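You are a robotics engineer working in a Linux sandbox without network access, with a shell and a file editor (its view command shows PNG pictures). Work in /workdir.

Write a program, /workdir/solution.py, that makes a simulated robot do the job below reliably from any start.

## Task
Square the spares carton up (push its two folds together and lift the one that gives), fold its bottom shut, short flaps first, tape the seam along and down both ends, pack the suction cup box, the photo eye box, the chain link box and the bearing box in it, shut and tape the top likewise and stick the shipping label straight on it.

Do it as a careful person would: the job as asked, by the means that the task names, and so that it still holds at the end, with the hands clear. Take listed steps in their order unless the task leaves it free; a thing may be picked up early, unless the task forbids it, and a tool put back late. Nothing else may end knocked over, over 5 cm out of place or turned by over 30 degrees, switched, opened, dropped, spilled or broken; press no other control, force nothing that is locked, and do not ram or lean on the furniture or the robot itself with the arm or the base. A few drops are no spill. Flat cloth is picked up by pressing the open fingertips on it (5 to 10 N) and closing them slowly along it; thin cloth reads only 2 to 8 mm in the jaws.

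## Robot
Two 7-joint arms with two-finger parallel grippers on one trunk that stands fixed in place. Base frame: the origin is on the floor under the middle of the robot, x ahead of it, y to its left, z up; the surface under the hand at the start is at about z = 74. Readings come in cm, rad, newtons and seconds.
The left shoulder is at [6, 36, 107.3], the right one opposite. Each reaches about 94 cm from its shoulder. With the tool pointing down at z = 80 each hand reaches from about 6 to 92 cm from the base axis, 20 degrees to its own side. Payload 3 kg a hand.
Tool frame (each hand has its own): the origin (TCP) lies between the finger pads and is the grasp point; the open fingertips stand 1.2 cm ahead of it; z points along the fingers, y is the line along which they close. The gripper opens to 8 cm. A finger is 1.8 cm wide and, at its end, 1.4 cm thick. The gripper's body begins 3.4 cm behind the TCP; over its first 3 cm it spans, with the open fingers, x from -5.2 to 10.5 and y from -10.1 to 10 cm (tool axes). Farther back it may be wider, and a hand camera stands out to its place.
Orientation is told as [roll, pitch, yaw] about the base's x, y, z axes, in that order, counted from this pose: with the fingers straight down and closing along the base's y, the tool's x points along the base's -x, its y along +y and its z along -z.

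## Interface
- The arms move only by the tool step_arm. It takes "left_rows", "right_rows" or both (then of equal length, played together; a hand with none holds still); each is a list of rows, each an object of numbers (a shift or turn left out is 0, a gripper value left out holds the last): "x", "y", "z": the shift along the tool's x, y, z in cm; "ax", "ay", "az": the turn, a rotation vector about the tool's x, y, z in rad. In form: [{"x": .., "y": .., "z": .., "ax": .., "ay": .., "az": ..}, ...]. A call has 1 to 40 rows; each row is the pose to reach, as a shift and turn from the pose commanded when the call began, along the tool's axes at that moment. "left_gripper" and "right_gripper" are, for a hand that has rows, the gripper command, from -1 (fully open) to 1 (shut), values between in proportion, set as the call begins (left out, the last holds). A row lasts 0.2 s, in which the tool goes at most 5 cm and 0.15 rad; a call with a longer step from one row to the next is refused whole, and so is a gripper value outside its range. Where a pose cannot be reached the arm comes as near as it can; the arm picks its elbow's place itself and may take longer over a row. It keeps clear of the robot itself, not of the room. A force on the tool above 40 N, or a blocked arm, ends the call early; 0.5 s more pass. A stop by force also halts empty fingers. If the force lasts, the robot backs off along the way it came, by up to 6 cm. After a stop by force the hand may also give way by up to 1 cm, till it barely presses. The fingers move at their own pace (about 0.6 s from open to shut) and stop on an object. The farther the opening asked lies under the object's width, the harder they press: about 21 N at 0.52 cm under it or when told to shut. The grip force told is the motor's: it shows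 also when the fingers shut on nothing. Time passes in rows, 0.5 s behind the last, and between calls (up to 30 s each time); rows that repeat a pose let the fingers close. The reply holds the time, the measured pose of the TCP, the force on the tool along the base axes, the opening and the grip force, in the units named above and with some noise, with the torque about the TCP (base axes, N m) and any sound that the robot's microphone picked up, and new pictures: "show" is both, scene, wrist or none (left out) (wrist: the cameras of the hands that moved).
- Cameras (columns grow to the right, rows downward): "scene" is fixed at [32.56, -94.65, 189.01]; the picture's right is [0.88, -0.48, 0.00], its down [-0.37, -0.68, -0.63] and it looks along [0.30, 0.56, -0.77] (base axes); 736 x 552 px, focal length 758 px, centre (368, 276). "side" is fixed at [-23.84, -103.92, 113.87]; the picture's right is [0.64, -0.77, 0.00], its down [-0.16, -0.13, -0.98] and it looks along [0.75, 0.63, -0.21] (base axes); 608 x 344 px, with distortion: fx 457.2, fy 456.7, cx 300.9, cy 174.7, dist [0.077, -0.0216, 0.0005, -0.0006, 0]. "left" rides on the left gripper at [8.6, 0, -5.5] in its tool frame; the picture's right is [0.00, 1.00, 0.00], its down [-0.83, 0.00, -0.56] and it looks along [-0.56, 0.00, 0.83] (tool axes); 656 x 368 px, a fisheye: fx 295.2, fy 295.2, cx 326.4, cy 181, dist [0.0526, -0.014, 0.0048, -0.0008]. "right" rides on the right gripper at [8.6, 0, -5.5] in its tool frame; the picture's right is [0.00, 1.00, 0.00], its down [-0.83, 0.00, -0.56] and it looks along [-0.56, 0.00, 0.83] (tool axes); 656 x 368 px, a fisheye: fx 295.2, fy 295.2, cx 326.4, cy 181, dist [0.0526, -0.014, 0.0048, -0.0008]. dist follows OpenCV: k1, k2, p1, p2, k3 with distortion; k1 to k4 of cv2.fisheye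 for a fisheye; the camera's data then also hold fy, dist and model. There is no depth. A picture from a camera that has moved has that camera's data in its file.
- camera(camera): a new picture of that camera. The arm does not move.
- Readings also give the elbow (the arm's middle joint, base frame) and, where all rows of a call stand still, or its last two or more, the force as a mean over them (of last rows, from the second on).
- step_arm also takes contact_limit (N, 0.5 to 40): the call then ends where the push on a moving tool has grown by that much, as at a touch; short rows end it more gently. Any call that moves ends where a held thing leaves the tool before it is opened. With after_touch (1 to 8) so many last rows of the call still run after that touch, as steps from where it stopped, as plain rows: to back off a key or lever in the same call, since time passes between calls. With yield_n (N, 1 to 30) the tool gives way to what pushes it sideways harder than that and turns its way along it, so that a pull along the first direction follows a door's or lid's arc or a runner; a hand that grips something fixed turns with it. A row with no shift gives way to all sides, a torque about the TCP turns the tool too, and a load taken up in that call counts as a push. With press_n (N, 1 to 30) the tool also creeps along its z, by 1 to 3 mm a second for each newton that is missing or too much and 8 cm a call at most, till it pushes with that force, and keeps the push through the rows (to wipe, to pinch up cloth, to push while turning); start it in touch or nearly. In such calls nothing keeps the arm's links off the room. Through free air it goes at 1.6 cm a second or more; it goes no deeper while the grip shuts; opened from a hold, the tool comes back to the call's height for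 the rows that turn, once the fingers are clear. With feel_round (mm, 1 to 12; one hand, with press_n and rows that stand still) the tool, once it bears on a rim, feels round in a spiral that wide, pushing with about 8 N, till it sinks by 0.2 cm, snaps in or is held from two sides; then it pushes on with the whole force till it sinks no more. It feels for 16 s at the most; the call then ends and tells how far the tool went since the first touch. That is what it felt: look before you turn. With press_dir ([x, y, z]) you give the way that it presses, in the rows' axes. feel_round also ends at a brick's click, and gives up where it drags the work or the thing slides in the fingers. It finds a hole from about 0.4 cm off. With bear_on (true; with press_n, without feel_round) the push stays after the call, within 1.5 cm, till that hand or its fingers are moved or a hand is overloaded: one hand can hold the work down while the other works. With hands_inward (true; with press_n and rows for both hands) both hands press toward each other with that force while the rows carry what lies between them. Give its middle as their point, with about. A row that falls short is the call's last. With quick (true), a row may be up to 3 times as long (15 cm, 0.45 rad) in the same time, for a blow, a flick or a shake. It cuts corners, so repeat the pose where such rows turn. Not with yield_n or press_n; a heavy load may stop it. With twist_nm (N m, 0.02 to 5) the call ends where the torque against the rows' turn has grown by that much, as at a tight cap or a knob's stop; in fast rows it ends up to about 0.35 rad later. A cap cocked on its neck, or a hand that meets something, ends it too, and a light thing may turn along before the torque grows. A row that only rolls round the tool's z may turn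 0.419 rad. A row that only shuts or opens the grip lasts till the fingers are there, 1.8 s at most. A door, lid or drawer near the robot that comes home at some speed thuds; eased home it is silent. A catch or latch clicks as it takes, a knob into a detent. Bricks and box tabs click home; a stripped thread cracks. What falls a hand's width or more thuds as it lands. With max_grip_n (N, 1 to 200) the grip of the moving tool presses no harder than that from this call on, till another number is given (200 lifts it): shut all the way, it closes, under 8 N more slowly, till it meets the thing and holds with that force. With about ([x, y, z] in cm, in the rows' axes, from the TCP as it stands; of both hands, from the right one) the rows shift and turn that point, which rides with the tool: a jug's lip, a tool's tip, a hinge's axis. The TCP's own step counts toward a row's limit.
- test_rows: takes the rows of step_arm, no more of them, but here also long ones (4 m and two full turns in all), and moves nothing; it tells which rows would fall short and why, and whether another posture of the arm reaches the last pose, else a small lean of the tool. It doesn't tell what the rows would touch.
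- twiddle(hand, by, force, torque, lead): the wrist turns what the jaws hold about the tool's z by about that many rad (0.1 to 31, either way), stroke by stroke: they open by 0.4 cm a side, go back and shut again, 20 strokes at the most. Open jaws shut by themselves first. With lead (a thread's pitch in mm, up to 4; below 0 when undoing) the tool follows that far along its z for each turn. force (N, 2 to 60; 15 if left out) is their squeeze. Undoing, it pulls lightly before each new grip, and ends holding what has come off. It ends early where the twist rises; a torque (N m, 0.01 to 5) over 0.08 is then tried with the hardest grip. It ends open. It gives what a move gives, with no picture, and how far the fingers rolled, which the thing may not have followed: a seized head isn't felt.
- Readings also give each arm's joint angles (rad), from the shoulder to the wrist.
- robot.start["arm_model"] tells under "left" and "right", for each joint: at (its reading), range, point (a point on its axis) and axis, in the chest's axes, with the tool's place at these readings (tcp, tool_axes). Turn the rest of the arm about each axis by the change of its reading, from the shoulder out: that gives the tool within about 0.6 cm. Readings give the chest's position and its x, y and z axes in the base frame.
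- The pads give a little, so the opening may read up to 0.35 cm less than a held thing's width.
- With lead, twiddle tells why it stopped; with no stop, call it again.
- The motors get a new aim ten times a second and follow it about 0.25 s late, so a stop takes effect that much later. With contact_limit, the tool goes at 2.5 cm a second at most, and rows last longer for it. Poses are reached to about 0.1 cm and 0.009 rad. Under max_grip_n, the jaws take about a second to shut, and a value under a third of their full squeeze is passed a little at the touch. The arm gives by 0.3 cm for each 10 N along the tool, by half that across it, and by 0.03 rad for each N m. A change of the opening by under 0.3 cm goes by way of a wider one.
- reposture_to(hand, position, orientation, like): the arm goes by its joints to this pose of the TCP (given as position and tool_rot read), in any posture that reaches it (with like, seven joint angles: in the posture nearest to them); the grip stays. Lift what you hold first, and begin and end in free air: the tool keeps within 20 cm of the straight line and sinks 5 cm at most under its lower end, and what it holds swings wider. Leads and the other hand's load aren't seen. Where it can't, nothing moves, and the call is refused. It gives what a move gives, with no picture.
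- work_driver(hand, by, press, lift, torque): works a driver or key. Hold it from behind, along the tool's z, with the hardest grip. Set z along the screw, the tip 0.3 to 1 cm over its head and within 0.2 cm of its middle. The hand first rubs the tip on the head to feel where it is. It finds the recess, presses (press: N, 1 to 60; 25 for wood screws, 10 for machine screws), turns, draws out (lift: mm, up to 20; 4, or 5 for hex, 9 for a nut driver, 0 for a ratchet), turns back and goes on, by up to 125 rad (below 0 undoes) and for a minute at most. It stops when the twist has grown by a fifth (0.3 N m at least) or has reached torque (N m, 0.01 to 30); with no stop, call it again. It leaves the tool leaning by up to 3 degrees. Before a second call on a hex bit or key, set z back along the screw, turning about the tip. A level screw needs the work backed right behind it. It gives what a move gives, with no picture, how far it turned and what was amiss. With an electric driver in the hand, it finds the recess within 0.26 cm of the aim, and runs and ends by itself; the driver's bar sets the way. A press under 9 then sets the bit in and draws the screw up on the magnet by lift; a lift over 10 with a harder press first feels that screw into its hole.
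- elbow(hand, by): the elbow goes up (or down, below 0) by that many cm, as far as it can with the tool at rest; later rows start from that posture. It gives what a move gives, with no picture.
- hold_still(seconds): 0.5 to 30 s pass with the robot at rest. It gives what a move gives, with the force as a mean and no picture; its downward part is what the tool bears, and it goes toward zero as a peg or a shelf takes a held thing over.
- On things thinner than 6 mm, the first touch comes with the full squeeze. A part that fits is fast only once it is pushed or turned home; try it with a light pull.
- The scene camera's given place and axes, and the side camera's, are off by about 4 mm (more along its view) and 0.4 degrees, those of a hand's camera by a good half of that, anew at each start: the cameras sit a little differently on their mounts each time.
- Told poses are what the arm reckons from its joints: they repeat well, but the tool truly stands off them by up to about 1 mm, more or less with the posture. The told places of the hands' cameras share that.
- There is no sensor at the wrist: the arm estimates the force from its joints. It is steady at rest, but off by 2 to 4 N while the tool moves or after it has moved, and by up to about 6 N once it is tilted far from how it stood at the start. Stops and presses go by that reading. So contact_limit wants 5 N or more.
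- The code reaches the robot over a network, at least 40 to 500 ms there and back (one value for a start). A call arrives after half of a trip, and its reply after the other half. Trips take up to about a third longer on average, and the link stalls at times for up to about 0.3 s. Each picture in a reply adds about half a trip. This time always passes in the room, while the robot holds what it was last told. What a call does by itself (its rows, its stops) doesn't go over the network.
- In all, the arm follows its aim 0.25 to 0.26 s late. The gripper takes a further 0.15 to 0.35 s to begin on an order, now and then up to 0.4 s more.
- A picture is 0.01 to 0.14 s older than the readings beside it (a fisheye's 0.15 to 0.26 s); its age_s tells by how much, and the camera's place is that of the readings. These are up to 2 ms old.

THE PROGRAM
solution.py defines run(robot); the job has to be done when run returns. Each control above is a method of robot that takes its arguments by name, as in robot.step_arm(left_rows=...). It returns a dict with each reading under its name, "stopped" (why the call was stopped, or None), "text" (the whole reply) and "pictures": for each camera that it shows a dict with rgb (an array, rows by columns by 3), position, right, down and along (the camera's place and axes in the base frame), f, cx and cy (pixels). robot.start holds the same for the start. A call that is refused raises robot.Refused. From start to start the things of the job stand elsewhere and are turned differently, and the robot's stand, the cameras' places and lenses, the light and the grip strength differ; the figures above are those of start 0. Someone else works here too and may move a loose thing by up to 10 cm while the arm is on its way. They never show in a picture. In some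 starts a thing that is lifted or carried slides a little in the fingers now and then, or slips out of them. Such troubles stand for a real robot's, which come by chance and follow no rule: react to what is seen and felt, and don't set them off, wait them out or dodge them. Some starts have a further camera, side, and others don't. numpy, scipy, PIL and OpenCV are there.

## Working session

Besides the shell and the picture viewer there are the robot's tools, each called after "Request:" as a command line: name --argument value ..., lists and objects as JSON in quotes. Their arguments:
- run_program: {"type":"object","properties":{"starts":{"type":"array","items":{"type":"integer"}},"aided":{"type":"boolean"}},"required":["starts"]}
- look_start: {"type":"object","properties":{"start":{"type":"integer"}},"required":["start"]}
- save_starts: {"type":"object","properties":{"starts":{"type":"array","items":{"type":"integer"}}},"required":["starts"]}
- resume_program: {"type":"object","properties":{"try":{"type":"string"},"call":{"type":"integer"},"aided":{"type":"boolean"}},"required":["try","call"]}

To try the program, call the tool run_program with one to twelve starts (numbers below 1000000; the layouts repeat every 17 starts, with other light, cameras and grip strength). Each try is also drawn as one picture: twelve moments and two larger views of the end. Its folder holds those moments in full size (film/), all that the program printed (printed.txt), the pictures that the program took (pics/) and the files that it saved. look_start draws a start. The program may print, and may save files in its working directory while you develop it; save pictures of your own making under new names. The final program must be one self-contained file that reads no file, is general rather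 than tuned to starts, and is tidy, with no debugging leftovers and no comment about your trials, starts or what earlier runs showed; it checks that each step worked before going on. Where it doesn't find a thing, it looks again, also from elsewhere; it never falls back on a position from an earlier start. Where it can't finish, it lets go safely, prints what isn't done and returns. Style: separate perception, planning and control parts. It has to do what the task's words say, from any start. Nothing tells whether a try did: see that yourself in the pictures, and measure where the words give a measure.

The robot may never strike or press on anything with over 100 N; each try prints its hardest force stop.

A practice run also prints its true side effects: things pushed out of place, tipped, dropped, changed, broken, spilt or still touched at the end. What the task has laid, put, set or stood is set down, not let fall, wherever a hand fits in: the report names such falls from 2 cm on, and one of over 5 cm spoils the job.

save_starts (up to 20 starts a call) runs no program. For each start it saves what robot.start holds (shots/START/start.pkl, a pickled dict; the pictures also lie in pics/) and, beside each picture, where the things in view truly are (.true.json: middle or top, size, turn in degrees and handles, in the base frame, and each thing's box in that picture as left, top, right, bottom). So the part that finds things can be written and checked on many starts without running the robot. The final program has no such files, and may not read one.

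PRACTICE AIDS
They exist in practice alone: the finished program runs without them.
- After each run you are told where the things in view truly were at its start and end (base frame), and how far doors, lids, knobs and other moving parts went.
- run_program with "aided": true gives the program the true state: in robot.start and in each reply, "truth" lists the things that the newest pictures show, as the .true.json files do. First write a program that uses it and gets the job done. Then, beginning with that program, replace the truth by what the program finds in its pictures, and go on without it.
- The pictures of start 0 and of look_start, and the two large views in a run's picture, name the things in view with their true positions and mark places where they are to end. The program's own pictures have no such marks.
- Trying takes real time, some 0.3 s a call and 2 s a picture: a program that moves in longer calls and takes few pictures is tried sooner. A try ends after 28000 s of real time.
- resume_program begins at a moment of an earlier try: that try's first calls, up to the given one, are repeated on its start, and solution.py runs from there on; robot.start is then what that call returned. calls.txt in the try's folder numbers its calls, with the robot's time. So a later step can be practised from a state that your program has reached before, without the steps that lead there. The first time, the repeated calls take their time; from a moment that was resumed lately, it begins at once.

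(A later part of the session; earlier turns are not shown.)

Request:
run_program --starts '[85,86,87,88,89,90,91,92,93,98]' --aided true

```text
start 85: the program ran to its end; ended at 2001 s after 990 calls; force stops 0; side effects: none; picture: runs/060_start85/film.png
truly, at the start (base frame, cm): spares carton middle [76.4, -23.7, 74.2], turned -109.0 degrees; suction cup box middle [75.5, -4.4, 75.8], turned -122.0 degrees; spares carton inside top [72.2, -22.2, 81.8], turned -109.0 degrees; photo eye box middle [72.8, 9.1, 75.5], turned 73.0 degrees; chain link box middle [63.3, 9.3, 75.3], turned 4.0 degrees; bearing box middle [83.1, 18.2, 75.7], turned -81.0 degrees; shipping label middle [89.0, 1.3, 81.5], turned -103.0 degrees; spares carton back bottom flap middle [63.1, -35.0, 75.1], turned to 0.0 degrees (shut 90.0, open 0.0); spares carton right bottom flap middle [62.4, -38.4, 74.4], turned to -0.0 degrees (shut 90.0, open 0.0); spares carton front bottom flap middle [68.0, -20.8, 74.2], turned to 0.0 degrees (shut 90.0, open 0.0); spares carton back wall middle [71.5, -37.9, 75.1], turned to 178.0 degrees (shut 90.0, open 0.0); spares carton left bottom flap middle [69.5, -17.6, 74.8], turned to 0.0 degrees (shut 90.0, open 0.0); spares carton right wall middle [70.4, -41.2, 74.4], turned to 2.0 degrees (shut 90.0, open 0.0); spares carton left wall middle [77.5, -20.4, 74.8], turned to 2.0 degrees (shut 90.0, open 0.0); spares carton back top flap middle [79.9, -40.7, 75.1], turned to 0.0 degrees (shut 90.0, open 0.0); spares carton right top flap middle [78.4, -43.9, 74.4], turned to -0.0 degrees (shut 90.0, open 0.0)
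truly, at the end (base frame, cm): spares carton middle [68.0, -25.6, 79.2], turned -80.0 degrees; suction cup box middle [63.6, -26.4, 76.1], turned 10.0 degrees; spares carton inside top [60.4, -26.9, 74.8], turned -80.0 degrees; photo eye box middle [63.1, -26.4, 79.4], turned -170.0 degrees; chain link box middle [55.3, -27.8, 75.6], turned 100.0 degrees; bearing box middle [55.7, -27.6, 78.6], turned 10.0 degrees; shipping label middle [64.0, -26.5, 84.5], turned 9.0 degrees; spares carton right top flap middle [61.7, -34.2, 83.9], turned to 89.9 degrees (shut 90.0, open 0.0); spares carton right wall middle [62.3, -38.0, 79.2], turned to 89.9 degrees (shut 90.0, open 0.0); spares carton back top flap middle [56.6, -27.6, 84.3], turned to 90.1 degrees (shut 90.0, open 0.0); spares carton front top flap middle [64.2, -26.3, 84.3], turned to 90.2 degrees (shut 90.0, open 0.0); spares carton back wall middle [52.8, -28.3, 79.2], turned to 90.1 degrees (shut 90.0, open 0.0); spares carton right bottom flap middle [61.7, -34.2, 74.5], turned to 89.7 degrees (shut 90.0, open 0.0); red tape gun middle [81.3, -64.9, 76.9], turned 33.0 degrees
truly, parts that move: spares carton back bottom flap turns from 90 (shut) to 0 (open) degrees: 0 at the start, -10.1 to 90.3 on the way, 90 at the end; spares carton right bottom flap turns from 90 (shut) to 0 (open) degrees: -0 at the start, -4.5 to 120.5 on the way, 89.7 at the end; spares carton front bottom flap turns from 90 (shut) to 0 (open) degrees: 0 at the start, -1.4 to 90.3 on the way, 90 at the end; spares carton back wall turns from 90 (shut) to 0 (open) degrees: 178 at the start, 45 to 178 on the way, 90.1 at the end; spares carton left bottom flap turns from 90 (shut) to 0 (open) degrees: 0 at the start, -5.4 to 118.2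 on the way, 89.7 at the end; spares carton right wall turns from 90 (shut) to 0 (open) degrees: 2 at the start, 2 to 135 on the way, 89.9 at the end; spares carton left wall turns from 90 (shut) to 0 (open) degrees: 2 at the start, 2 to 135 on the way, 89.9 at the end; spares carton back top flap turns from 90 (shut) to 0 (open) degrees: 0 at the start, -137.5 to 90.3 on the way, 90.1 at the end
  [130] TROUBLE s1 stopped in row 18 (left hand): the held thing left the tool < shift:2419 carrying_box:1472 [68. 26. 78.] [ 69. -22. 113.]
  [790] is_taped False [0. 1. 1.]
  [801] is_taped False [0. 1. 1.]
  [1436] find_packed be B(-4.8,-0.2,0.5,-90) e1.2/0 OFF B(62.4,-10.8,78.6,-33)
  [1970] find_label L(63.9,-26.4,84.5,-81) e0.1/0 ON LID (0.0,0.2,0.0,-1)
  [1997] find_label L(63.9,-26.4,84.5,-81) e0.1/0 ON LID (0.1,0.2,0.0,-1)
DONE clock 2001 calls 990 pics 116 real 2684 cpu 320 MB 397

start 86: the program ran to its end; ended at 1863 s after 889 calls; force stops 1, the hardest at 40 N; side effects: none; picture: runs/060_start86/film.png
truly, at the start (base frame, cm): spares carton middle [67.5, -17.2, 74.2], turned -92.0 degrees; suction cup box middle [62.2, 8.7, 75.8], turned 61.0 degrees; spares carton inside top [63.1, -17.1, 81.8], turned -92.0 degrees; photo eye box middle [61.5, 30.3, 75.5], turned 2.0 degrees; chain link box middle [71.8, 13.5, 75.3], turned -84.0 degrees; bearing box middle [72.2, 24.8, 75.7], turned -92.0 degrees; shipping label middle [85.3, 0.4, 81.5], turned -98.0 degrees; spares carton back bottom flap middle [58.1, -31.9, 75.1], turned to 0.0 degrees (shut 90.0, open 0.0); spares carton right bottom flap middle [58.4, -35.4, 74.4], turned to -0.0 degrees (shut 90.0, open 0.0); spares carton front bottom flap middle [58.6, -16.9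, 74.2], turned to 0.0 degrees (shut 90.0, open 0.0); spares carton left bottom flap middle [59.1, -13.4, 74.8], turned to 0.0 degrees (shut 90.0, open 0.0); spares carton back wall middle [67.0, -32.2, 75.1], turned to 178.0 degrees (shut 90.0, open 0.0); spares carton right wall middle [66.8, -35.7, 74.4], turned to 2.0 degrees (shut 90.0, open 0.0); spares carton left wall middle [67.6, -13.7, 74.8], turned to 2.0 degrees (shut 90.0, open 0.0); spares carton back top flap middle [75.8, -32.5, 75.1], turned to 0.0 degrees (shut 90.0, open 0.0); spares carton front top flap middle [76.4, -17.5, 74.2], turned to 0.0 degrees (shut 90.0, open 0.0)
truly, at the end (base frame, cm): spares carton middle [71.1, -33.6, 79.2], turned -80.0 degrees; suction cup box middle [66.4, -34.3, 76.1], turned 11.0 degrees; spares carton inside top [63.5, -34.9, 74.8], turned -80.0 degrees; photo eye box middle [66.2, -34.3, 79.4], turned 10.0 degrees; chain link box middle [58.4, -35.8, 75.6], turned -79.0 degrees; bearing box middle [58.7, -35.8, 78.6], turned 10.0 degrees; shipping label middle [66.7, -34.0, 84.5], turned -170.0 degrees; spares carton right top flap middle [64.8, -42.2, 83.9], turned to 89.9 degrees (shut 90.0, open 0.0); spares carton back top flap middle [59.7, -35.6, 84.3], turned to 90.1 degrees (shut 90.0, open 0.0); spares carton right wall middle [65.5, -45.9, 79.2], turned to 89.9 degrees (shut 90.0, open 0.0); spares carton front top flap middle [67.3, -34.2, 84.3], turned to 90.2 degrees (shut 90.0, open 0.0); spares carton back wall middle [55.9, -36.3, 79.2], turned to 90.1 degrees (shut 90.0, open 0.0); spares carton left top flap middle [62.2, -27.7, 83.9], turned to 89.9 degrees (shut 90.0, open 0.0); spares carton right bottom flap middle [64.8, -42.2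, 74.5], turned to 89.7 degrees (shut 90.0, open 0.0); spares carton back bottom flap middle [59.7, -35.6, 74.2], turned to 90.0 degrees (shut 90.0, open 0.0); red tape gun middle [76.6, -52.6, 76.9], turned 21.0 degrees
truly, parts that move: spares carton back bottom flap turns from 90 (shut) to 0 (open) degrees: 0 at the start, -9.7 to 90.3 on the way, 90 at the end; spares carton right bottom flap turns from 90 (shut) to 0 (open) degrees: -0 at the start, -4.5 to 120.9 on the way, 89.7 at the end; spares carton front bottom flap turns from 90 (shut) to 0 (open) degrees: 0 at the start, -1.5 to 90.3 on the way, 90 at the end; spares carton left bottom flap turns from 90 (shut) to 0 (open) degrees: 0 at the start, -5.6 to 118.2 on the way, 89.7 at the end; spares carton back wall turns from 90 (shut) to 0 (open) degrees: 178 at the start, 45 to 178 on the way, 90.1 at the end; spares carton right wall turns from 90 (shut) to 0 (open) degrees: 2 at the start, 2 to 135 on the way, 89.9 at the end; spares carton left wall turns from 90 (shut) to 0 (open) degrees: 2 at the start, 2 to 135 on the way, 89.9 at the end; spares carton back top flap turns from 90 (shut) to 0 (open) degrees: 0 at the start, -137.7 to 90.3 on the way, 90.1 at the end
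  [1441] TROUBLE s11 stopped (right hand): the held thing left the tool < return_gun:2555 carry_gun:2542 go:2219  [ 48.  42. 114.] [ 81. -60.  88.]
  [1726] TROUBLE s12 stopped in row 1 (left hand): the force on the tool passed its limit at 40 N (the readings are from after the  < stick_label:2634 take_label:2653 taking_label:1407 [80.  1. 83.] [ 59. -49. 110.]
  [1744] find_label None 
  [1827] find_label L(66.8,-34.1,84.5,-80) e0.2/0 ON LID (-0.6,-0.1,0.0,-0)
  [1859] find_label L(66.8,-34.1,84.5,-80) e0.2/0 ON LID (-0.5,-0.0,0.0,-0)
DONE clock 1862 calls 889 pics 115 real 2420 cpu 307 MB 386

start 87: the program ran to its end; ended at 2144 s after 1059 calls; force stops 0; side effects: none; picture: runs/060_start87/film.png
truly, at the start (base frame, cm): spares carton middle [73.5, -22.5, 74.2], turned -78.0 degrees; suction cup box middle [62.0, -3.5, 75.8], turned -5.0 degrees; spares carton inside top [69.1, -23.4, 81.8], turned -78.0 degrees; photo eye box middle [69.1, 6.0, 75.5], turned -162.0 degrees; chain link box middle [78.8, -4.2, 75.3], turned -15.0 degrees; bearing box middle [83.1, 5.0, 75.7], turned -12.0 degrees; shipping label middle [90.8, -9.4, 81.5], turned -88.0 degrees; spares carton back bottom flap middle [67.9, -39.0, 75.1], turned to 0.0 degrees (shut 90.0, open 0.0); spares carton right bottom flap middle [69.0, -42.4, 74.4], turned to -0.0 degrees (shut 90.0, open 0.0); spares carton front bottom flap middle [64.8, -24.4, 74.2], turned to 0.0 degrees (shut 90.0, open 0.0); spares carton left bottom flap middle [64.5, -20.8, 74.8], turned to 0.0 degrees (shut 90.0, open 0.0); spares carton back wall middle [76.6, -37.2, 75.1], turned to 178.0 degrees (shut 90.0, open 0.0); spares carton right wall middle [77.3, -40.6, 74.4],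 turned to 2.0 degrees (shut 90.0, open 0.0); spares carton left wall middle [72.8, -19.1, 74.8], turned to 2.0 degrees (shut 90.0, open 0.0); spares carton back top flap middle [85.3, -35.3, 75.1], turned to 0.0 degrees (shut 90.0, open 0.0); spares carton right top flap middle [85.6, -38.9, 74.4], turned to -0.0 degrees (shut 90.0, open 0.0)
truly, at the end (base frame, cm): spares carton middle [67.9, -25.7, 79.2], turned -80.0 degrees; suction cup box middle [63.6, -26.5, 76.1], turned 10.0 degrees; spares carton inside top [60.4, -27.0, 74.8], turned -80.0 degrees; photo eye box middle [63.2, -26.5, 79.4], turned -170.0 degrees; chain link box middle [55.5, -27.9, 75.6], turned 99.0 degrees; bearing box middle [55.8, -27.8, 78.6], turned 11.0 degrees; shipping label middle [63.8, -26.7, 84.5], turned 11.0 degrees; spares carton right top flap middle [61.6, -34.3, 83.9], turned to 89.9 degrees (shut 90.0, open 0.0); spares carton right wall middle [62.3, -38.0, 79.2], turned to 89.9 degrees (shut 90.0, open 0.0); spares carton back top flap middle [56.6, -27.7, 84.3], turned to 90.1 degrees (shut 90.0, open 0.0); spares carton front top flap middle [64.2, -26.3, 84.3], turned to 90.2 degrees (shut 90.0, open 0.0); spares carton back wall middle [52.8, -28.3, 79.2], turned to 90.1 degrees (shut 90.0, open 0.0); spares carton right bottom flap middle [61.6, -34.3, 74.5], turned to 89.7 degrees (shut 90.0, open 0.0); red tape gun middle [77.4, -66.0, 76.9], turned 15.0 degrees; spares carton left top flap middle [59.1, -19.7, 83.9], turned to 89.9 degrees (shut 90.0, open 0.0)
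truly, parts that move: spares carton back bottom flap turns from 90 (shut) to 0 (open) degrees: 0 at the start, -9.6 to 90.3 on the way, 90 at the end; spares carton right bottom flap turns from 90 (shut) to 0 (open) degrees: -0 at the start, -5.8 to 120.1 on the way, 89.7 at the end; spares carton front bottom flap turns from 90 (shut) to 0 (open) degrees: 0 at the start, -1.4 to 90.3 on the way, 90 at the end; spares carton left bottom flap turns from 90 (shut) to 0 (open) degrees: 0 at the start, -4.5 to 119.5 on the way, 89.7 at the end; spares carton back wall turns from 90 (shut) to 0 (open) degrees: 178 at the start, 45 to 178 on the way, 90.1 at the end; spares carton right wall turns from 90 (shut) to 0 (open) degrees: 2 at the start, 2 to 135 on the way, 89.9 at the end; spares carton left wall turns from 90 (shut) to 0 (open) degrees: 2 at the start, 2 to 135 on the way, 89.9 at the end; spares carton back top flap turns from 90 (shut) to 0 (open) degrees: 0 at the start, -137.3 to 90.3 on the way, 90.1 at the end
  [154] TROUBLE s1 the left hand does not hold what it should < shift:2418 take:2406 taking_box:1467 [62. -3. 77.] [ 69. -22. 113.]
  [404] find_carton C(65.1,-13.7,58) k89 f-3,1,-8,0 e0.1/0/8 OFF C(65.1,-13.7,59) k89 f0,-1,0,-1 16s
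  [748] heard thud
  [750] TROUBLE s4 stopped (right hand): the held thing left the tool < return_gun:2555 carry_gun:2542 go:2219  [ 48.  42. 114.] [ 84. -47.  95.]
  [822] find_gun G(77.6,-24.7,76.9,-151) e2.5 roller[-0.6  0.1 -1.9] OFF 5s
  [1829] TROUBLE s11 stopped (right hand): the held thing left the tool < return_gun:2555 carry_gun:2542 go:2219  [ 48.  42. 114.] [ 79. -62.  86.]
  [2113] find_label L(63.7,-26.8,84.5,-79) e0.1/0 ON LID (0.2,0.0,0.0,1)
  [2139] find_label L(63.7,-26.8,84.5,-79) e0.1/0 ON LID (0.2,0.1,0.0,1)
DONE clock 2144 calls 1059 pics 140 real 2832 cpu 376 MB 402

start 88: the program ran to its end; ended at 2118 s after 1031 calls; force stops 0; side effects: none; picture: runs/060_start88/film.png
truly, at the start (base frame, cm): spares carton middle [71.6, -32.7, 74.2], turned -95.0 degrees; suction cup box middle [59.7, -3.7, 75.8], turned -122.0 degrees; spares carton inside top [67.2, -32.3, 81.8], turned -95.0 degrees; photo eye box middle [62.1, 14.6, 75.5], turned -163.0 degrees; chain link box middle [70.0, -10.8, 75.3], turned -137.0 degrees; bearing box middle [69.0, -1.0, 75.7], turned -164.0 degrees; shipping label middle [83.6, -5.0, 81.5], turned -96.0 degrees; spares carton back bottom flap middle [61.5, -46.9, 75.1], turned to 0.0 degrees (shut 90.0, open 0.0); spares carton front bottom flap middle [62.7, -31.9, 74.2], turned to 0.0 degrees (shut 90.0, open 0.0); spares carton left bottom flap middle [63.4, -28.5, 74.8], turned to 0.0 degrees (shut 90.0, open 0.0); spares carton right bottom flap middle [61.6, -50.4, 74.4], turned to -0.0 degrees (shut 90.0, open 0.0); spares carton back wall middle [70.3, -47.6, 75.1], turned to 178.0 degrees (shut 90.0, open 0.0); spares carton left wall middle [71.9, -29.2, 74.8],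 turned to 2.0 degrees (shut 90.0, open 0.0); spares carton right wall middle [70.1, -51.1, 74.4], turned to 2.0 degrees (shut 90.0, open 0.0); label feeder middle [86.2, -5.2, 77.7], turned -96.0 degrees
truly, at the end (base frame, cm): spares carton middle [70.7, -33.5, 79.2], turned -80.0 degrees; suction cup box middle [65.7, -34.6, 76.1], turned 10.0 degrees; spares carton inside top [63.2, -34.9, 74.8], turned -80.0 degrees; photo eye box middle [65.6, -34.6, 79.4], turned -169.0 degrees; chain link box middle [58.0, -35.9, 75.6], turned -80.0 degrees; bearing box middle [58.3, -35.8, 78.6], turned -170.0 degrees; shipping label middle [66.5, -33.9, 84.5], turned -170.0 degrees; spares carton right top flap middle [64.5, -42.2, 83.9], turned to 89.9 degrees (shut 90.0, open 0.0); spares carton back top flap middle [59.3, -35.6, 84.3], turned to 90.1 degrees (shut 90.0, open 0.0); spares carton right wall middle [65.1, -45.9, 79.2], turned to 89.9 degrees (shut 90.0, open 0.0); spares carton front top flap middle [67.0, -34.2, 84.3], turned to 90.2 degrees (shut 90.0, open 0.0); spares carton back wall middle [55.6, -36.3, 79.2], turned to 90.1 degrees (shut 90.0, open 0.0); spares carton left top flap middle [61.8, -27.7, 83.9], turned to 89.9 degrees (shut 90.0, open 0.0); spares carton right bottom flap middle [64.5, -42.2, 74.5], turned to 89.7 degrees (shut 90.0, open 0.0); spares carton back bottom flap middle [59.3, -35.6, 74.2], turned to 90.0 degrees (shut 90.0, open 0.0); spares carton front bottom flap middle [67.0, -34.2, 74.2], turned to 90.0 degrees (shut 90.0, open 0.0)
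truly, parts that move: spares carton back bottom flap turns from 90 (shut) to 0 (open) degrees: 0 at the start, -9.9 to 90.3 on the way, 90 at the end; spares carton front bottom flap turns from 90 (shut) to 0 (open) degrees: 0 at the start, -1.5 to 90.3 on the way, 90 at the end; spares carton left bottom flap turns from 90 (shut) to 0 (open) degrees: 0 at the start, -4.4 to 118.7 on the way, 89.7 at the end; spares carton right bottom flap turns from 90 (shut) to 0 (open) degrees: -0 at the start, -4.6 to 118.7 on the way, 89.7 at the end; spares carton back wall turns from 90 (shut) to 0 (open) degrees: 178 at the start, 45 to 178 on the way, 90.1 at the end; spares carton left wall turns from 90 (shut) to 0 (open) degrees: 2 at the start, 2 to 135 on the way, 89.9 at the end; spares carton right wall turns from 90 (shut) to 0 (open) degrees: 2 at the start, 2 to 135 on the way, 89.9 at the end; spares carton right top flap turns from 90 (shut) to 0 (open) degrees: -0 at the start, -5 to 118.4 on the way, 89.9 at the end
  [781] is_taped False [0. 1. 1.]
  [790] is_taped False [0. 1. 1.]
  [1425] TROUBLE s9 stopped in row 7 (left hand): the force on the tool changed by as much as was asked < pack:2459 put_in:2483 set_down:2430 setting_box:1479 [ 60. -11.  84.] [ 72. -26. 106.]
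  [1469] find_packed be None 
  [1480] find_packed be None 
  [2082] find_label L(66.7,-34.0,84.5,-80) e0.2/0 ON LID (-0.5,0.1,0.0,0)
  [2114] find_label L(66.7,-34.0,84.5,-80) e0.2/0 ON LID (-0.6,0.1,0.0,-0)
DONE clock 2118 calls 1031 pics 125 real 2809 cpu 331 MB 401

start 89: the program ran to its end; ended at 2116 s after 978 calls; force stops 0; side effects: none; picture: runs/060_start89/film.png
truly, at the start (base frame, cm): spares carton middle [65.0, -32.3, 74.2], turned -77.0 degrees; suction cup box middle [61.8, -3.1, 75.8], turned 52.0 degrees; spares carton inside top [60.7, -33.3, 81.8], turned -77.0 degrees; photo eye box middle [77.1, -10.5, 75.5], turned -20.0 degrees; chain link box middle [67.0, 15.4, 75.3], turned 35.0 degrees; bearing box middle [77.6, 1.2, 75.7], turned 12.0 degrees; shipping label middle [87.0, 3.6, 81.5], turned -92.0 degrees; spares carton left bottom flap middle [55.9, -30.8, 74.8], turned to 0.0 degrees (shut 90.0, open 0.0); spares carton front bottom flap middle [56.4, -34.3, 74.2], turned to 0.0 degrees (shut 90.0, open 0.0); spares carton left wall middle [64.2, -28.9, 74.8], turned to 2.0 degrees (shut 90.0, open 0.0); spares carton back bottom flap middle [59.8, -48.9, 75.1], turned to 0.0 degrees (shut 90.0, open 0.0); label feeder middle [89.6, 3.5, 77.7], turned -92.0 degrees; spares carton right bottom flap middle [61.0, -52.2, 74.4], turned to -0.0 degrees (shut 90.0, open 0.0); spares carton back wall middle [68.5, -46.9, 75.1], turned to 178.0 degrees (shut 90.0, open 0.0); spares carton left top flap middle [72.5, -26.9, 74.8], turned to 0.0 degrees (shut 90.0, open 0.0); spares carton front top flap middle [73.7, -30.2, 74.2], turned to 0.0 degrees (shut 90.0, open 0.0)
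truly, at the end (base frame, cm): spares carton middle [70.9, -33.8, 79.2], turned -80.0 degrees; suction cup box middle [66.5, -34.6, 76.1], turned -170.0 degrees; spares carton inside top [63.3, -35.1, 74.8], turned -80.0 degrees; photo eye box middle [66.2, -34.5, 79.4], turned 11.0 degrees; chain link box middle [58.3, -36.0, 75.6], turned 100.0 degrees; bearing box middle [58.6, -35.8, 78.6], turned 10.0 degrees; shipping label middle [66.6, -33.8, 84.5], turned -170.0 degrees; spares carton right top flap middle [64.6, -42.4, 83.9], turned to 89.9 degrees (shut 90.0, open 0.0); spares carton back top flap middle [59.5, -35.8, 84.3], turned to 90.1 degrees (shut 90.0, open 0.0); spares carton right wall middle [65.2, -46.1, 79.2], turned to 89.8 degrees (shut 90.0, open 0.0); spares carton front top flap middle [67.1, -34.4, 84.3], turned to 90.2 degrees (shut 90.0, open 0.0); spares carton back wall middle [55.7, -36.5, 79.2], turned to 90.2 degrees (shut 90.0, open 0.0); spares carton left top flap middle [62.0, -27.9, 83.9], turned to 89.9 degrees (shut 90.0, open 0.0); spares carton right bottom flap middle [64.6, -42.4, 74.5], turned to 89.7 degrees (shut 90.0, open 0.0); spares carton back bottom flap middle [59.5, -35.8, 74.2], turned to 90.0 degrees (shut 90.0, open 0.0); spares carton front bottom flap middle [67.1, -34.4, 74.2], turned to 90.0 degrees (shut 90.0, open 0.0)
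truly, parts that move: spares carton left bottom flap turns from 90 (shut) to 0 (open) degrees: 0 at the start, -4.3 to 117.9 on the way, 89.7 at the end; spares carton front bottom flap turns from 90 (shut) to 0 (open) degrees: 0 at the start, -1.4 to 90.3 on the way, 90 at the end; spares carton left wall turns from 90 (shut) to 0 (open) degrees: 2 at the start, 2 to 135 on the way, 89.8 at the end; spares carton back bottom flap turns from 90 (shut) to 0 (open) degrees: 0 at the start, -10.4 to 90.5 on the way, 90 at the end; spares carton right bottom flap turns from 90 (shut) to 0 (open) degrees: -0 at the start, -5.2 to 120.3 on the way, 89.7 at the end; spares carton back wall turns from 90 (shut) to 0 (open) degrees: 178 at the start, 45 to 178 on the way, 90.2 at the end; spares carton left top flap turns from 90 (shut) to 0 (open) degrees: 0 at the start, -5.1 to 116.7 on the way, 89.9 at the end; spares carton front top flap turns from 90 (shut) to 0 (open) degrees: 0 at the start, -1.9 to 90.3 on the way, 90.2 at the end
  [94] TROUBLE s1 stopped in row 2 (left hand): the force on the tool changed by as much as was asked < shift:2418 take:2406 taking_box:1466 [67. 15. 78.] [ 69. -22. 113.]
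  [1203] find_held B(63.0,-10.3,94.4,147) e0.9/1 OFF B(63.0,-10.3,95.3,148) slid [-0.4  0.   0.9] 20
  [1203] TROUBLE s8 the chain link box sits badly in the fingers < pack:2459 put_in:2480  [ 63. -10.  96.] [ 67. -30. 105.]
  [1244] find_packed ch None 
  [1256] find_packed ch None 
  [1333] find_held B(62.9,-10.6,94.4,147) e0.8/0 OFF B(63.0,-10.4,95.2,147) slid [-0.   0.   0.9] 20
  [1333] TROUBLE s8 the chain link box sits badly in the fingers < pack:2459 put_in:2480  [ 63. -10.  96.] [ 67. -30. 105.]
  [1375] find_packed ch None 
  [1386] find_packed ch None 
  [2078] find_label L(66.5,-33.9,84.5,-80) e0.2/0 ON LID (-0.8,0.1,0.0,0)
  [2112] find_label L(66.5,-33.9,84.5,-80) e0.2/0 ON LID (-0.9,0.0,0.0,0)
DONE clock 2116 calls 978 pics 124 real 2629 cpu 296 MB 398

start 90: the program ran to its end; ended at 2159 s after 961 calls; force stops 0; side effects: none; picture: runs/060_start90/film.png
truly, at the start (base frame, cm): spares carton middle [68.6, -13.7, 74.2], turned -90.0 degrees; suction cup box middle [64.7, 3.9, 75.8], turned -78.0 degrees; spares carton inside top [64.1, -13.7, 81.8], turned -90.0 degrees; photo eye box middle [65.5, 29.1, 75.5], turned 75.0 degrees; chain link box middle [75.0, 4.5, 75.3], turned 11.0 degrees; bearing box middle [74.2, 21.3, 75.7], turned 172.0 degrees; shipping label middle [87.0, 3.7, 81.5], turned -68.0 degrees; spares carton back bottom flap middle [59.7, -28.7, 75.1], turned to 0.0 degrees (shut 90.0, open 0.0); spares carton back wall middle [68.6, -28.7, 75.1], turned to 178.0 degrees (shut 90.0, open 0.0); spares carton right bottom flap middle [60.1, -32.2, 74.4], turned to -0.0 degrees (shut 90.0, open 0.0); spares carton right wall middle [68.6, -32.2, 74.4], turned to 2.0 degrees (shut 90.0, open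 0.0); spares carton front bottom flap middle [59.7, -13.7, 74.2], turned to 0.0 degrees (shut 90.0, open 0.0); spares carton back top flap middle [77.5, -28.6, 75.1], turned to 0.0 degrees (shut 90.0, open 0.0); spares carton left bottom flap middle [60.0, -10.2, 74.8], turned to 0.0 degrees (shut 90.0, open 0.0); spares carton left wall middle [68.5, -10.2, 74.8], turned to 2.0 degrees (shut 90.0, open 0.0); spares carton right top flap middle [77.1, -32.2, 74.4], turned to -0.0 degrees (shut 90.0, open 0.0)
truly, at the end (base frame, cm): suction cup box middle [66.2, -34.4, 76.1], turned 10.0 degrees; spares carton inside top [63.2, -35.0, 74.8], turned -80.0 degrees; photo eye box middle [66.0, -34.4, 79.4], turned -169.0 degrees; chain link box middle [58.0, -35.9, 75.6], turned 100.0 degrees; bearing box middle [58.4, -35.8, 78.6], turned -169.0 degrees; shipping label middle [66.5, -34.0, 84.5], turned -169.0 degrees; spares carton right top flap middle [64.5, -42.2, 83.9], turned to 89.9 degrees (shut 90.0, open 0.0); spares carton back top flap middle [59.4, -35.7, 84.3], turned to 90.1 degrees (shut 90.0, open 0.0); spares carton right wall middle [65.1, -46.0, 79.2], turned to 89.8 degrees (shut 90.0, open 0.0); spares carton front top flap middle [67.0, -34.3, 84.3], turned to 90.2 degrees (shut 90.0, open 0.0); spares carton back wall middle [55.6, -36.4, 79.2], turned to 90.2 degrees (shut 90.0, open 0.0); spares carton left top flap middle [61.9, -27.7, 83.9], turned to 89.9 degrees (shut 90.0, open 0.0); spares carton right bottom flap middle [64.5, -42.2, 74.5], turned to 89.7 degrees (shut 90.0, open 0.0); spares carton back bottom flap middle [59.4, -35.7, 74.2], turned to 90.0 degrees (shut 90.0, open 0.0); spares carton front bottom flap middle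 [67.0, -34.3, 74.2], turned to 90.0 degrees (shut 90.0, open 0.0)
truly, parts that move: spares carton back bottom flap turns from 90 (shut) to 0 (open) degrees: 0 at the start, -9.9 to 90.3 on the way, 90 at the end; spares carton back wall turns from 90 (shut) to 0 (open) degrees: 178 at the start, 45 to 178 on the way, 90.2 at the end; spares carton right bottom flap turns from 90 (shut) to 0 (open) degrees: -0 at the start, -5.4 to 121.9 on the way, 89.7 at the end; spares carton right wall turns from 90 (shut) to 0 (open) degrees: 2 at the start, 2 to 135 on the way, 89.8 at the end; spares carton front bottom flap turns from 90 (shut) to 0 (open) degrees: 0 at the start, -1.4 to 90.3 on the way, 90 at the end; spares carton back top flap turns from 90 (shut) to 0 (open) degrees: 0 at the start, -137.4 to 90.3 on the way, 90.1 at the end; spares carton left bottom flap turns from 90 (shut) to 0 (open) degrees: 0 at the start, -4.6 to 117.8 on the way, 89.7 at the end; spares carton left wall turns from 90 (shut) to 0 (open) degrees: 2 at the start, 2 to 135 on the way, 89.8 at the end
  [575] TROUBLE s4 stopped (right hand): the held thing left the tool < tape:2493 use_gun:2572 carry_gun:2542  [ 54.  -8. 117.] [ 80. -61.  87.]
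  [608] is_taped False [0.  0.1 0. ]
  [1338] find_held None 
  [1338] TROUBLE s8 the chain link box sits badly in the fingers < pack:2459 put_in:2480  [ 63. -10.  96.] [ 67. -30. 105.]
  [1382] find_packed ch None 
  [1394] find_packed ch None 
  [2120] find_label L(66.5,-33.9,84.5,-79) e0.1/0 ON LID (-0.5,0.0,0.0,1)
  [2155] find_label L(66.5,-33.9,84.5,-79) e0.1/0 ON LID (-0.5,0.0,0.0,0)
DONE clock 2158 calls 961 pics 124 real 2750 cpu 331 MB 404

start 91: the program ran to its end; ended at 1958 s after 951 calls; force stops 0; side effects: none; picture: runs/060_start91/film.png
truly, at the start (base frame, cm): spares carton middle [67.6, -36.3, 74.2], turned -94.0 degrees; suction cup box middle [93.6, -24.8, 75.8], turned 33.0 degrees; spares carton inside top [63.2, -36.0, 81.8], turned -94.0 degrees; photo eye box middle [66.1, -2.1, 75.5], turned 112.0 degrees; chain link box middle [74.7, -15.6, 75.3], turned -135.0 degrees; bearing box middle [64.0, -13.1, 75.7], turned -52.0 degrees; shipping label middle [85.9, -7.2, 81.5], turned -100.0 degrees; spares carton back bottom flap middle [57.8, -50.7, 75.1], turned to 0.0 degrees (shut 90.0, open 0.0); spares carton front bottom flap middle [58.7, -35.7, 74.2], turned to 0.0 degrees (shut 90.0, open 0.0); spares carton left bottom flap middle [59.4, -32.2, 74.8], turned to 0.0 degrees (shut 90.0, open 0.0); spares carton right bottom flap middle [57.9, -54.2, 74.4], turned to -0.0 degrees (shut 90.0, open 0.0); spares carton back wall middle [66.6, -51.2, 75.1], turned to 178.0 degrees (shut 90.0, open 0.0); spares carton left wall middle [67.8, -32.8, 74.8], turned to 2.0 degrees (shut 90.0, open 0.0); spares carton right wall middle [66.4, -54.8, 74.4], turned to 2.0 degrees (shut 90.0, open 0.0); label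 feeder middle [88.5, -7.7, 77.7], turned -100.0 degrees; spares carton back top flap middle [75.5, -51.8, 75.1], turned to 0.0 degrees (shut 90.0, open 0.0)
truly, at the end (base frame, cm): spares carton middle [71.2, -33.6, 79.2], turned -80.0 degrees; suction cup box middle [66.7, -34.2, 76.1], turned 10.0 degrees; spares carton inside top [63.6, -35.0, 74.8], turned -80.0 degrees; photo eye box middle [66.5, -34.3, 79.4], turned -170.0 degrees; chain link box middle [58.5, -35.9, 75.8], turned -81.0 degrees; bearing box middle [58.9, -35.8, 78.8], turned 9.0 degrees; shipping label middle [67.0, -33.8, 84.5], turned -169.0 degrees; spares carton right top flap middle [64.9, -42.2, 83.9], turned to 89.9 degrees (shut 90.0, open 0.0); spares carton back top flap middle [59.8, -35.7, 84.3], turned to 90.2 degrees (shut 90.0, open 0.0); spares carton right wall middle [65.6, -46.0, 79.2], turned to 89.8 degrees (shut 90.0, open 0.0); spares carton front top flap middle [67.4, -34.3, 84.3], turned to 90.2 degrees (shut 90.0, open 0.0); spares carton back wall middle [56.1, -36.3, 79.2], turned to 90.2 degrees (shut 90.0, open 0.0); spares carton left top flap middle [62.3, -27.7, 83.9], turned to 89.9 degrees (shut 90.0, open 0.0); spares carton right bottom flap middle [64.9, -42.2, 74.5], turned to 89.7 degrees (shut 90.0, open 0.0); spares carton back bottom flap middle [59.8, -35.7, 74.2], turned to 90.0 degrees (shut 90.0, open 0.0); red tape gun middle [73.8, -70.3, 76.9], turned 17.0 degrees
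truly, parts that move: spares carton back bottom flap turns from 90 (shut) to 0 (open) degrees: 0 at the start, -9.6 to 90.3 on the way, 90 at the end; spares carton front bottom flap turns from 90 (shut) to 0 (open) degrees: 0 at the start, -1.5 to 90.3 on the way, 90 at the end; spares carton left bottom flap turns from 90 (shut) to 0 (open) degrees: 0 at the start, -5.2 to 116 on the way, 89.7 at the end; spares carton right bottom flap turns from 90 (shut) to 0 (open) degrees: -0 at the start, -5.1 to 119.7 on the way, 89.7 at the end; spares carton back wall turns from 90 (shut) to 0 (open) degrees: 178 at the start, 45 to 178 on the way, 90.2 at the end; spares carton left wall turns from 90 (shut) to 0 (open) degrees: 2 at the start, 2 to 135 on the way, 89.8 at the end; spares carton right wall turns from 90 (shut) to 0 (open) degrees: 2 at the start, 2 to 135 on the way, 89.8 at the end; spares carton back top flap turns from 90 (shut) to 0 (open) degrees: 0 at the start, -135.5 to 90.3 on the way, 90.2 at the end
  [181] TROUBLE s1 the right hand does not hold what it should < shift:2418 take:2406 taking_box:1467 [ 48.  42. 114.] [ 73. -17.  76.]
  [245] TROUBLE s1 the arms find no way to the work < shift:2418 take:2405 approach_box:2396  [ 48.  42. 114.] [ 54. -56. 110.]
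  [250] find_box su None 
  [311] TROUBLE s1 stopped in row 11 (right hand): the held thing left the tool < shift:2419 carrying_box:1472 [ 48.  42. 114.] [ 81. -21.  80.]
  [1400] find_packed be B(-4.9,-0.1,0.2,-89) e0.7/1 OFF B(61.6,-10.8,78.8,-33)
  [1878] REFUSED left [0.64,0.69,-0.08,1.46,-2.22,0.1,-2.4]>[0.56,0.8,0.13,1.37,-1.64,0.15,-1.66] [ 70. -11.  97.]>[ 67. -20.  97.] apart 30/23/23 sink 0
  [1920] find_label L(66.7,-33.7,84.5,-79) e0.3/0 ON LID (-0.6,0.1,0.0,1)
  [1953] find_label L(66.7,-33.8,84.5,-79) e0.3/0 ON LID (-0.7,0.1,0.0,1)
DONE clock 1958 calls 951 pics 117 real 2558 cpu 326 MB 397

start 92: the program ran to its end; ended at 1110 s after 486 calls; force stops 0; side effects: none; picture: runs/060_start92/film.png
truly, at the start (base frame, cm): spares carton middle [72.5, -34.5, 74.2], turned -90.0 degrees; suction cup box middle [75.5, -6.7, 75.8], turned -112.0 degrees; spares carton inside top [68.0, -34.5, 81.8], turned -90.0 degrees; photo eye box middle [80.5, 4.3, 75.5], turned -114.0 degrees; chain link box middle [73.2, -16.8, 75.3], turned -27.0 degrees; bearing box middle [88.1, -19.8, 75.7], turned 85.0 degrees; shipping label middle [86.5, -9.0, 81.5], turned -90.0 degrees; spares carton front bottom flap middle [63.6, -34.5, 74.2], turned to 0.0 degrees (shut 90.0, open 0.0); spares carton left bottom flap middle [64.0, -31.0, 74.8], turned to 0.0 degrees (shut 90.0, open 0.0); spares carton back bottom flap middle [63.6, -49.5, 75.1], turned to 0.0 degrees (shut 90.0, open 0.0); spares carton right bottom flap middle [64.0, -53.0, 74.4], turned to -0.0 degrees (shut 90.0, open 0.0)
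truly, at the end (base frame, cm): spares carton middle [50.6, -3.2, 86.6], turned -65.0 degrees; suction cup box middle [70.0, 22.0, 75.8], turned -91.0 degrees; spares carton inside top [57.6, 0.0, 91.1], turned -65.0 degrees; photo eye box middle [75.6, 4.3, 75.5], turned -114.0 degrees; chain link box middle [79.0, 20.4, 75.3], turned 0.0 degrees; bearing box middle [62.4, 21.8, 75.7], turned 90.0 degrees; shipping label middle [86.5, -9.0, 81.5], turned -90.0 degrees; spares carton right bottom flap middle [60.7, -6.6, 91.4], turned to 90.0 degrees (shut 90.0, open 0.0); red tape gun middle [68.4, -25.3, 81.7], turned 114.0 degrees; spares carton right wall middle [62.3, -10.1, 86.7], turned to 89.9 degrees (shut 90.0, open 0.0); spares carton front bottom flap middle [54.1, -1.6, 91.7], turned to 90.3 degrees (shut 90.0, open 0.0); spares carton back bottom flap middle [61.1, 1.7, 91.7], turned to 90.2 degrees (shut 90.0, open 0.0); spares carton right top flap middle [62.3, -10.0, 78.2], turned to 1.5 degrees (shut 90.0, open 0.0); spares carton back wall middle [64.5, 3.3, 86.7], turned to 90.1 degrees (shut 90.0, open 0.0); spares carton left bottom flap middle [54.4, 6.7, 91.3], turned to 90.0 degrees (shut 90.0, open 0.0); label feeder middle [89.1, -9.0, 77.7], turned -90.0 degrees
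truly, parts that move: spares carton front bottom flap turns from 90 (shut) to 0 (open) degrees: 0 at the start, -1.4 to 90.3 on the way, 90.3 at the end; spares carton left bottom flap turns from 90 (shut) to 0 (open) degrees: 0 at the start, -4.8 to 119.9 on the way, 90 at the end; spares carton back bottom flap turns from 90 (shut) to 0 (open) degrees: 0 at the start, -9.8 to 90.3 on the way, 90.2 at the end; spares carton right bottom flap turns from 90 (shut) to 0 (open) degrees: -0 at the start, -5.3 to 121.2 on the way, 90 at the end; spares carton back wall turns from 90 (shut) to 0 (open) degrees: 178 at the start, 45 to 178 on the way, 90.1 at the end; spares carton right wall turns from 90 (shut) to 0 (open) degrees: 2 at the start, 2 to 135 on the way, 89.9 at the end; spares carton right top flap turns from 90 (shut) to 0 (open) degrees: -0 at the start, -0 to 1.8 on the way, 1.5 at the end; spares carton back top flap turns from 90 (shut) to 0 (open) degrees: 0 at the start, -0.2 to 1.7 on the way, 1 at the end
  [958] heard thud
  [960] TROUBLE s4 stopped (right hand): the held thing left the tool < return_gun:2555 carry_gun:2542 go:2219  [ 48.  42. 114.] [ 84. -47.  95.]
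  [986] find_gun None 
  [1024] find_gun None  8s
  [1087] find_gun None  18s
  [1087] TROUBLE s4 a thing is not to be seen < tape:2494 return_gun:2548 look_at_gun:2347  [ 48.  42. 114.] [ 68. -27. 104.]
FAILED clock 1110 calls 486 pics 64 real 1282 cpu 181 MB 395

start 93: the program ran to its end; ended at 2103 s after 974 calls; force stops 1, the hardest at 40 N; side effects: none; picture: runs/060_start93/film.png
truly, at the start (base frame, cm): suction cup box middle [63.6, -14.7, 75.8], turned 179.0 degrees; spares carton inside top [68.0, -29.5, 81.8], turned -90.0 degrees; photo eye box middle [59.1, 1.8, 75.5], turned -64.0 degrees; chain link box middle [73.4, -11.4, 75.3], turned 48.0 degrees; bearing box middle [74.5, -2.9, 75.7], turned -14.0 degrees; shipping label middle [86.5, -4.0, 81.5], turned -90.0 degrees; spares carton front bottom flap middle [63.6, -29.5, 74.2], turned to 0.0 degrees (shut 90.0, open 0.0); spares carton back bottom flap middle [63.6, -44.5, 75.1], turned to 0.0 degrees (shut 90.0, open 0.0); spares carton left bottom flap middle [64.0, -26.0, 74.8], turned to 0.0 degrees (shut 90.0, open 0.0); spares carton right bottom flap middle [64.0, -48.0, 74.4], turned to -0.0 degrees (shut 90.0, open 0.0); spares carton back wall middle [72.5, -44.5, 75.1], turned to 178.0 degrees (shut 90.0, open 0.0); spares carton left wall middle [72.5, -26.0, 74.8], turned to 2.0 degrees (shut 90.0, open 0.0); spares carton right wall middle [72.5, -48.0, 74.4], turned to 2.0 degrees (shut 90.0, open 0.0)
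truly, at the end (base frame, cm): suction cup box middle [66.4, -34.2, 76.1], turned -170.0 degrees; spares carton inside top [63.3, -34.9, 74.8], turned -80.0 degrees; photo eye box middle [66.1, -34.4, 79.4], turned 10.0 degrees; chain link box middle [58.1, -35.8, 75.6], turned 100.0 degrees; bearing box middle [58.7, -35.6, 78.6], turned 10.0 degrees; shipping label middle [66.6, -33.8, 84.5], turned -170.0 degrees; spares carton right top flap middle [64.5, -42.2, 83.9], turned to 89.9 degrees (shut 90.0, open 0.0); spares carton back top flap middle [59.4, -35.6, 84.3], turned to 90.1 degrees (shut 90.0, open 0.0); spares carton right wall middle [65.2, -45.9, 79.2], turned to 89.8 degrees (shut 90.0, open 0.0); spares carton front top flap middle [67.0, -34.2, 84.3], turned to 90.2 degrees (shut 90.0, open 0.0); spares carton back wall middle [55.7, -36.3, 79.2], turned to 90.2 degrees (shut 90.0, open 0.0); spares carton left top flap middle [61.9, -27.7, 83.9], turned to 89.9 degrees (shut 90.0, open 0.0); spares carton right bottom flap middle [64.5, -42.2, 74.5], turned to 89.7 degrees (shut 90.0, open 0.0); spares carton back bottom flap middle [59.4, -35.6, 74.2], turned to 90.0 degrees (shut 90.0, open 0.0); red tape gun middle [75.7, -70.5, 76.9], turned 10.0 degrees; spares carton front bottom flap middle [67.0, -34.2, 74.2], turned to 90.0 degrees (shut 90.0, open 0.0)
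truly, parts that move: spares carton front bottom flap turns from 90 (shut) to 0 (open) degrees: 0 at the start, -1.3 to 90.3 on the way, 90 at the end; spares carton back bottom flap turns from 90 (shut) to 0 (open) degrees: 0 at the start, -10.1 to 90.4 on the way, 90 at the end; spares carton left bottom flap turns from 90 (shut) to 0 (open) degrees: 0 at the start, -4.8 to 121.7 on the way, 89.7 at the end; spares carton right bottom flap turns from 90 (shut) to 0 (open) degrees: -0 at the start, -5.1 to 119.2 on the way, 89.7 at the end; spares carton back wall turns from 90 (shut) to 0 (open) degrees: 178 at the start, 45 to 178 on the way, 90.2 at the end; spares carton left wall turns from 90 (shut) to 0 (open) degrees: 2 at the start, 2 to 135 on the way, 89.8 at the end; spares carton right wall turns from 90 (shut) to 0 (open) degrees: 2 at the start, 2 to 135 on the way, 89.8 at the end; spares carton right top flap turns from 90 (shut) to 0 (open) degrees: -0 at the start, -5.8 to 119.2 on the way, 89.9 at the end
  [144] TROUBLE s1 stopped in row 7 (left hand): the held thing left the tool < shift:2419 carrying_box:1472 [73.  2. 82.] [ 69. -22. 113.]
  [176] TROUBLE s1 stopped in row 11 (left hand): the held thing left the tool < shift:2419 carrying_box:1472 [71.  9. 79.] [ 69. -22. 113.]
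  [293] TROUBLE s1 stopped in row 18 (left hand): the force on the tool passed its limit at 40 N (the readings are from after the < shift:2419 carrying_box:1472 [74.  5. 79.] [ 54. -56. 110.]
  [758] TROUBLE s4 stopped (right hand): the held thing left the tool < tape:2493 use_gun:2572 carry_gun:2542  [ 54.  -8. 117.] [ 78. -63.  85.]
  [792] is_taped False [0.  0.1 0. ]
  [1512] find_packed be B(-4.7,0.0,0.1,-89) e0.8/1 OFF B(62.5,-10.8,78.6,-33)
  [2018] REFUSED left [0.67,0.85,-0.11,1.16,-2.26,-0.14,-2.44]>[0.6,0.92,0.1,1.15,-1.66,-0.03,-1.7] [ 69. -17.  97.]>[ 67. -24.  99.] apart 26/19/19 sink 0
  [2064] find_label L(66.5,-34.0,84.5,-80) e0.3/0 ON LID (-0.5,0.0,0.0,0)
  [2099] find_label L(66.5,-34.1,84.5,-80) e0.3/0 ON LID (-0.6,0.1,0.0,0)
DONE clock 2103 calls 974 pics 122 real 2637 cpu 319 MB 392

start 98: the program ran to its end; ended at 1845 s after 907 calls; force stops 0; side effects: none; picture: runs/060_start98/film.png
truly, at the start (base frame, cm): spares carton middle [75.5, -31.9, 74.2], turned -86.0 degrees; suction cup box middle [75.0, -8.4, 75.8], turned 171.0 degrees; spares carton inside top [71.0, -32.2, 81.8], turned -86.0 degrees; photo eye box middle [72.3, 12.6, 75.5], turned -175.0 degrees; chain link box middle [65.0, 3.4, 75.3], turned 175.0 degrees; bearing box middle [65.3, -7.4, 75.7], turned 134.0 degrees; shipping label middle [87.2, 1.8, 81.5], turned -77.0 degrees; spares carton back bottom flap middle [67.6, -47.5, 75.1], turned to 0.0 degrees (shut 90.0, open 0.0); spares carton front bottom flap middle [66.6, -32.5, 74.2], turned to 0.0 degrees (shut 90.0, open 0.0); spares carton left bottom flap middle [66.8, -29.0, 74.8], turned to 0.0 degrees (shut 90.0, open 0.0); spares carton back wall middle [76.4, -46.9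, 75.1], turned to 178.0 degrees (shut 90.0, open 0.0); spares carton left wall middle [75.2, -28.4, 74.8], turned to 2.0 degrees (shut 90.0, open 0.0); spares carton back top flap middle [85.3, -46.3, 75.1], turned to 0.0 degrees (shut 90.0, open 0.0); spares carton front top flap middle [84.3, -31.4, 74.2], turned to 0.0 degrees (shut 90.0, open 0.0); spares carton left top flap middle [83.7, -27.9, 74.8], turned to 0.0 degrees (shut 90.0, open 0.0); red tape gun middle [79.6, -64.8, 76.9], turned 10.0 degrees
truly, at the end (base frame, cm): spares carton middle [70.8, -33.6, 79.2], turned -80.0 degrees; suction cup box middle [66.1, -34.5, 76.1], turned -171.0 degrees; spares carton inside top [63.2, -35.0, 74.8], turned -80.0 degrees; photo eye box middle [66.0, -34.5, 79.4], turned -170.0 degrees; chain link box middle [58.1, -35.9, 75.6], turned -80.0 degrees; bearing box middle [58.4, -35.8, 78.6], turned -170.0 degrees; shipping label middle [66.6, -33.9, 84.5], turned -170.0 degrees; spares carton right top flap middle [64.5, -42.2, 83.9], turned to 89.9 degrees (shut 90.0, open 0.0); spares carton back top flap middle [59.4, -35.7, 84.3], turned to 90.1 degrees (shut 90.0, open 0.0); spares carton right wall middle [65.2, -46.0, 79.2], turned to 89.9 degrees (shut 90.0, open 0.0); spares carton front top flap middle [67.0, -34.3, 84.3], turned to 90.2 degrees (shut 90.0, open 0.0); spares carton back wall middle [55.7, -36.3, 79.2], turned to 90.1 degrees (shut 90.0, open 0.0); spares carton left top flap middle [62.0, -27.7, 83.9], turned to 89.9 degrees (shut 90.0, open 0.0); spares carton back bottom flap middle [59.4, -35.7, 74.2], turned to 90.0 degrees (shut 90.0, open 0.0); spares carton front bottom flap middle [67.0, -34.3, 74.2], turned to 90.0 degrees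 (shut 90.0, open 0.0); red tape gun middle [80.1, -64.6, 76.9], turned 11.0 degrees
truly, parts that move: spares carton back bottom flap turns from 90 (shut) to 0 (open) degrees: 0 at the start, -9.8 to 90.3 on the way, 90 at the end; spares carton front bottom flap turns from 90 (shut) to 0 (open) degrees: 0 at the start, -1.4 to 90.3 on the way, 90 at the end; spares carton left bottom flap turns from 90 (shut) to 0 (open) degrees: 0 at the start, -5.8 to 119.4 on the way, 89.7 at the end; spares carton back wall turns from 90 (shut) to 0 (open) degrees: 178 at the start, 45 to 178 on the way, 90.1 at the end; spares carton left wall turns from 90 (shut) to 0 (open) degrees: 2 at the start, 2 to 135 on the way, 89.9 at the end; spares carton back top flap turns from 90 (shut) to 0 (open) degrees: 0 at the start, -137.5 to 90.3 on the way, 90.1 at the end; spares carton front top flap turns from 90 (shut) to 0 (open) degrees: 0 at the start, -1.9 to 90.3 on the way, 90.2 at the end; spares carton left top flap turns from 90 (shut) to 0 (open) degrees: 0 at the start, -5.1 to 115.3 on the way, 89.9 at the end
  [1001] heard thud
  [1001] TROUBLE s7 stopped in row 13 (left hand): the held thing left the tool < pack:2459 put_in:2475 carrying_box:1472 [69.  6. 97.] [ 54. -56. 110.]
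  [1011] find_packed ph None 
  [1024] find_packed ph None 
  [1229] find_packed be B(-5.0,-0.2,0.4,1) e0.9/1 OFF B(62.4,-11.0,78.8,57)
  [1425] TROUBLE s11 stopped in row 5 (right hand): the held thing left the tool < tape:2492 take_gun:2533 taking_gun:1312 [ 54.  -8. 110.] [ 70. -68.  83.]
  [1455] is_taped False [0.  0.9 0. ]
  [1809] find_label L(66.7,-33.7,84.5,-80) e0.2/0 ON LID (-0.6,0.0,0.0,-0)
  [1841] find_label L(66.7,-33.7,84.5,-80) e0.2/0 ON LID (-0.6,0.0,0.0,-0)
DONE clock 1845 calls 907 pics 117 real 2377 cpu 305 MB 402
```

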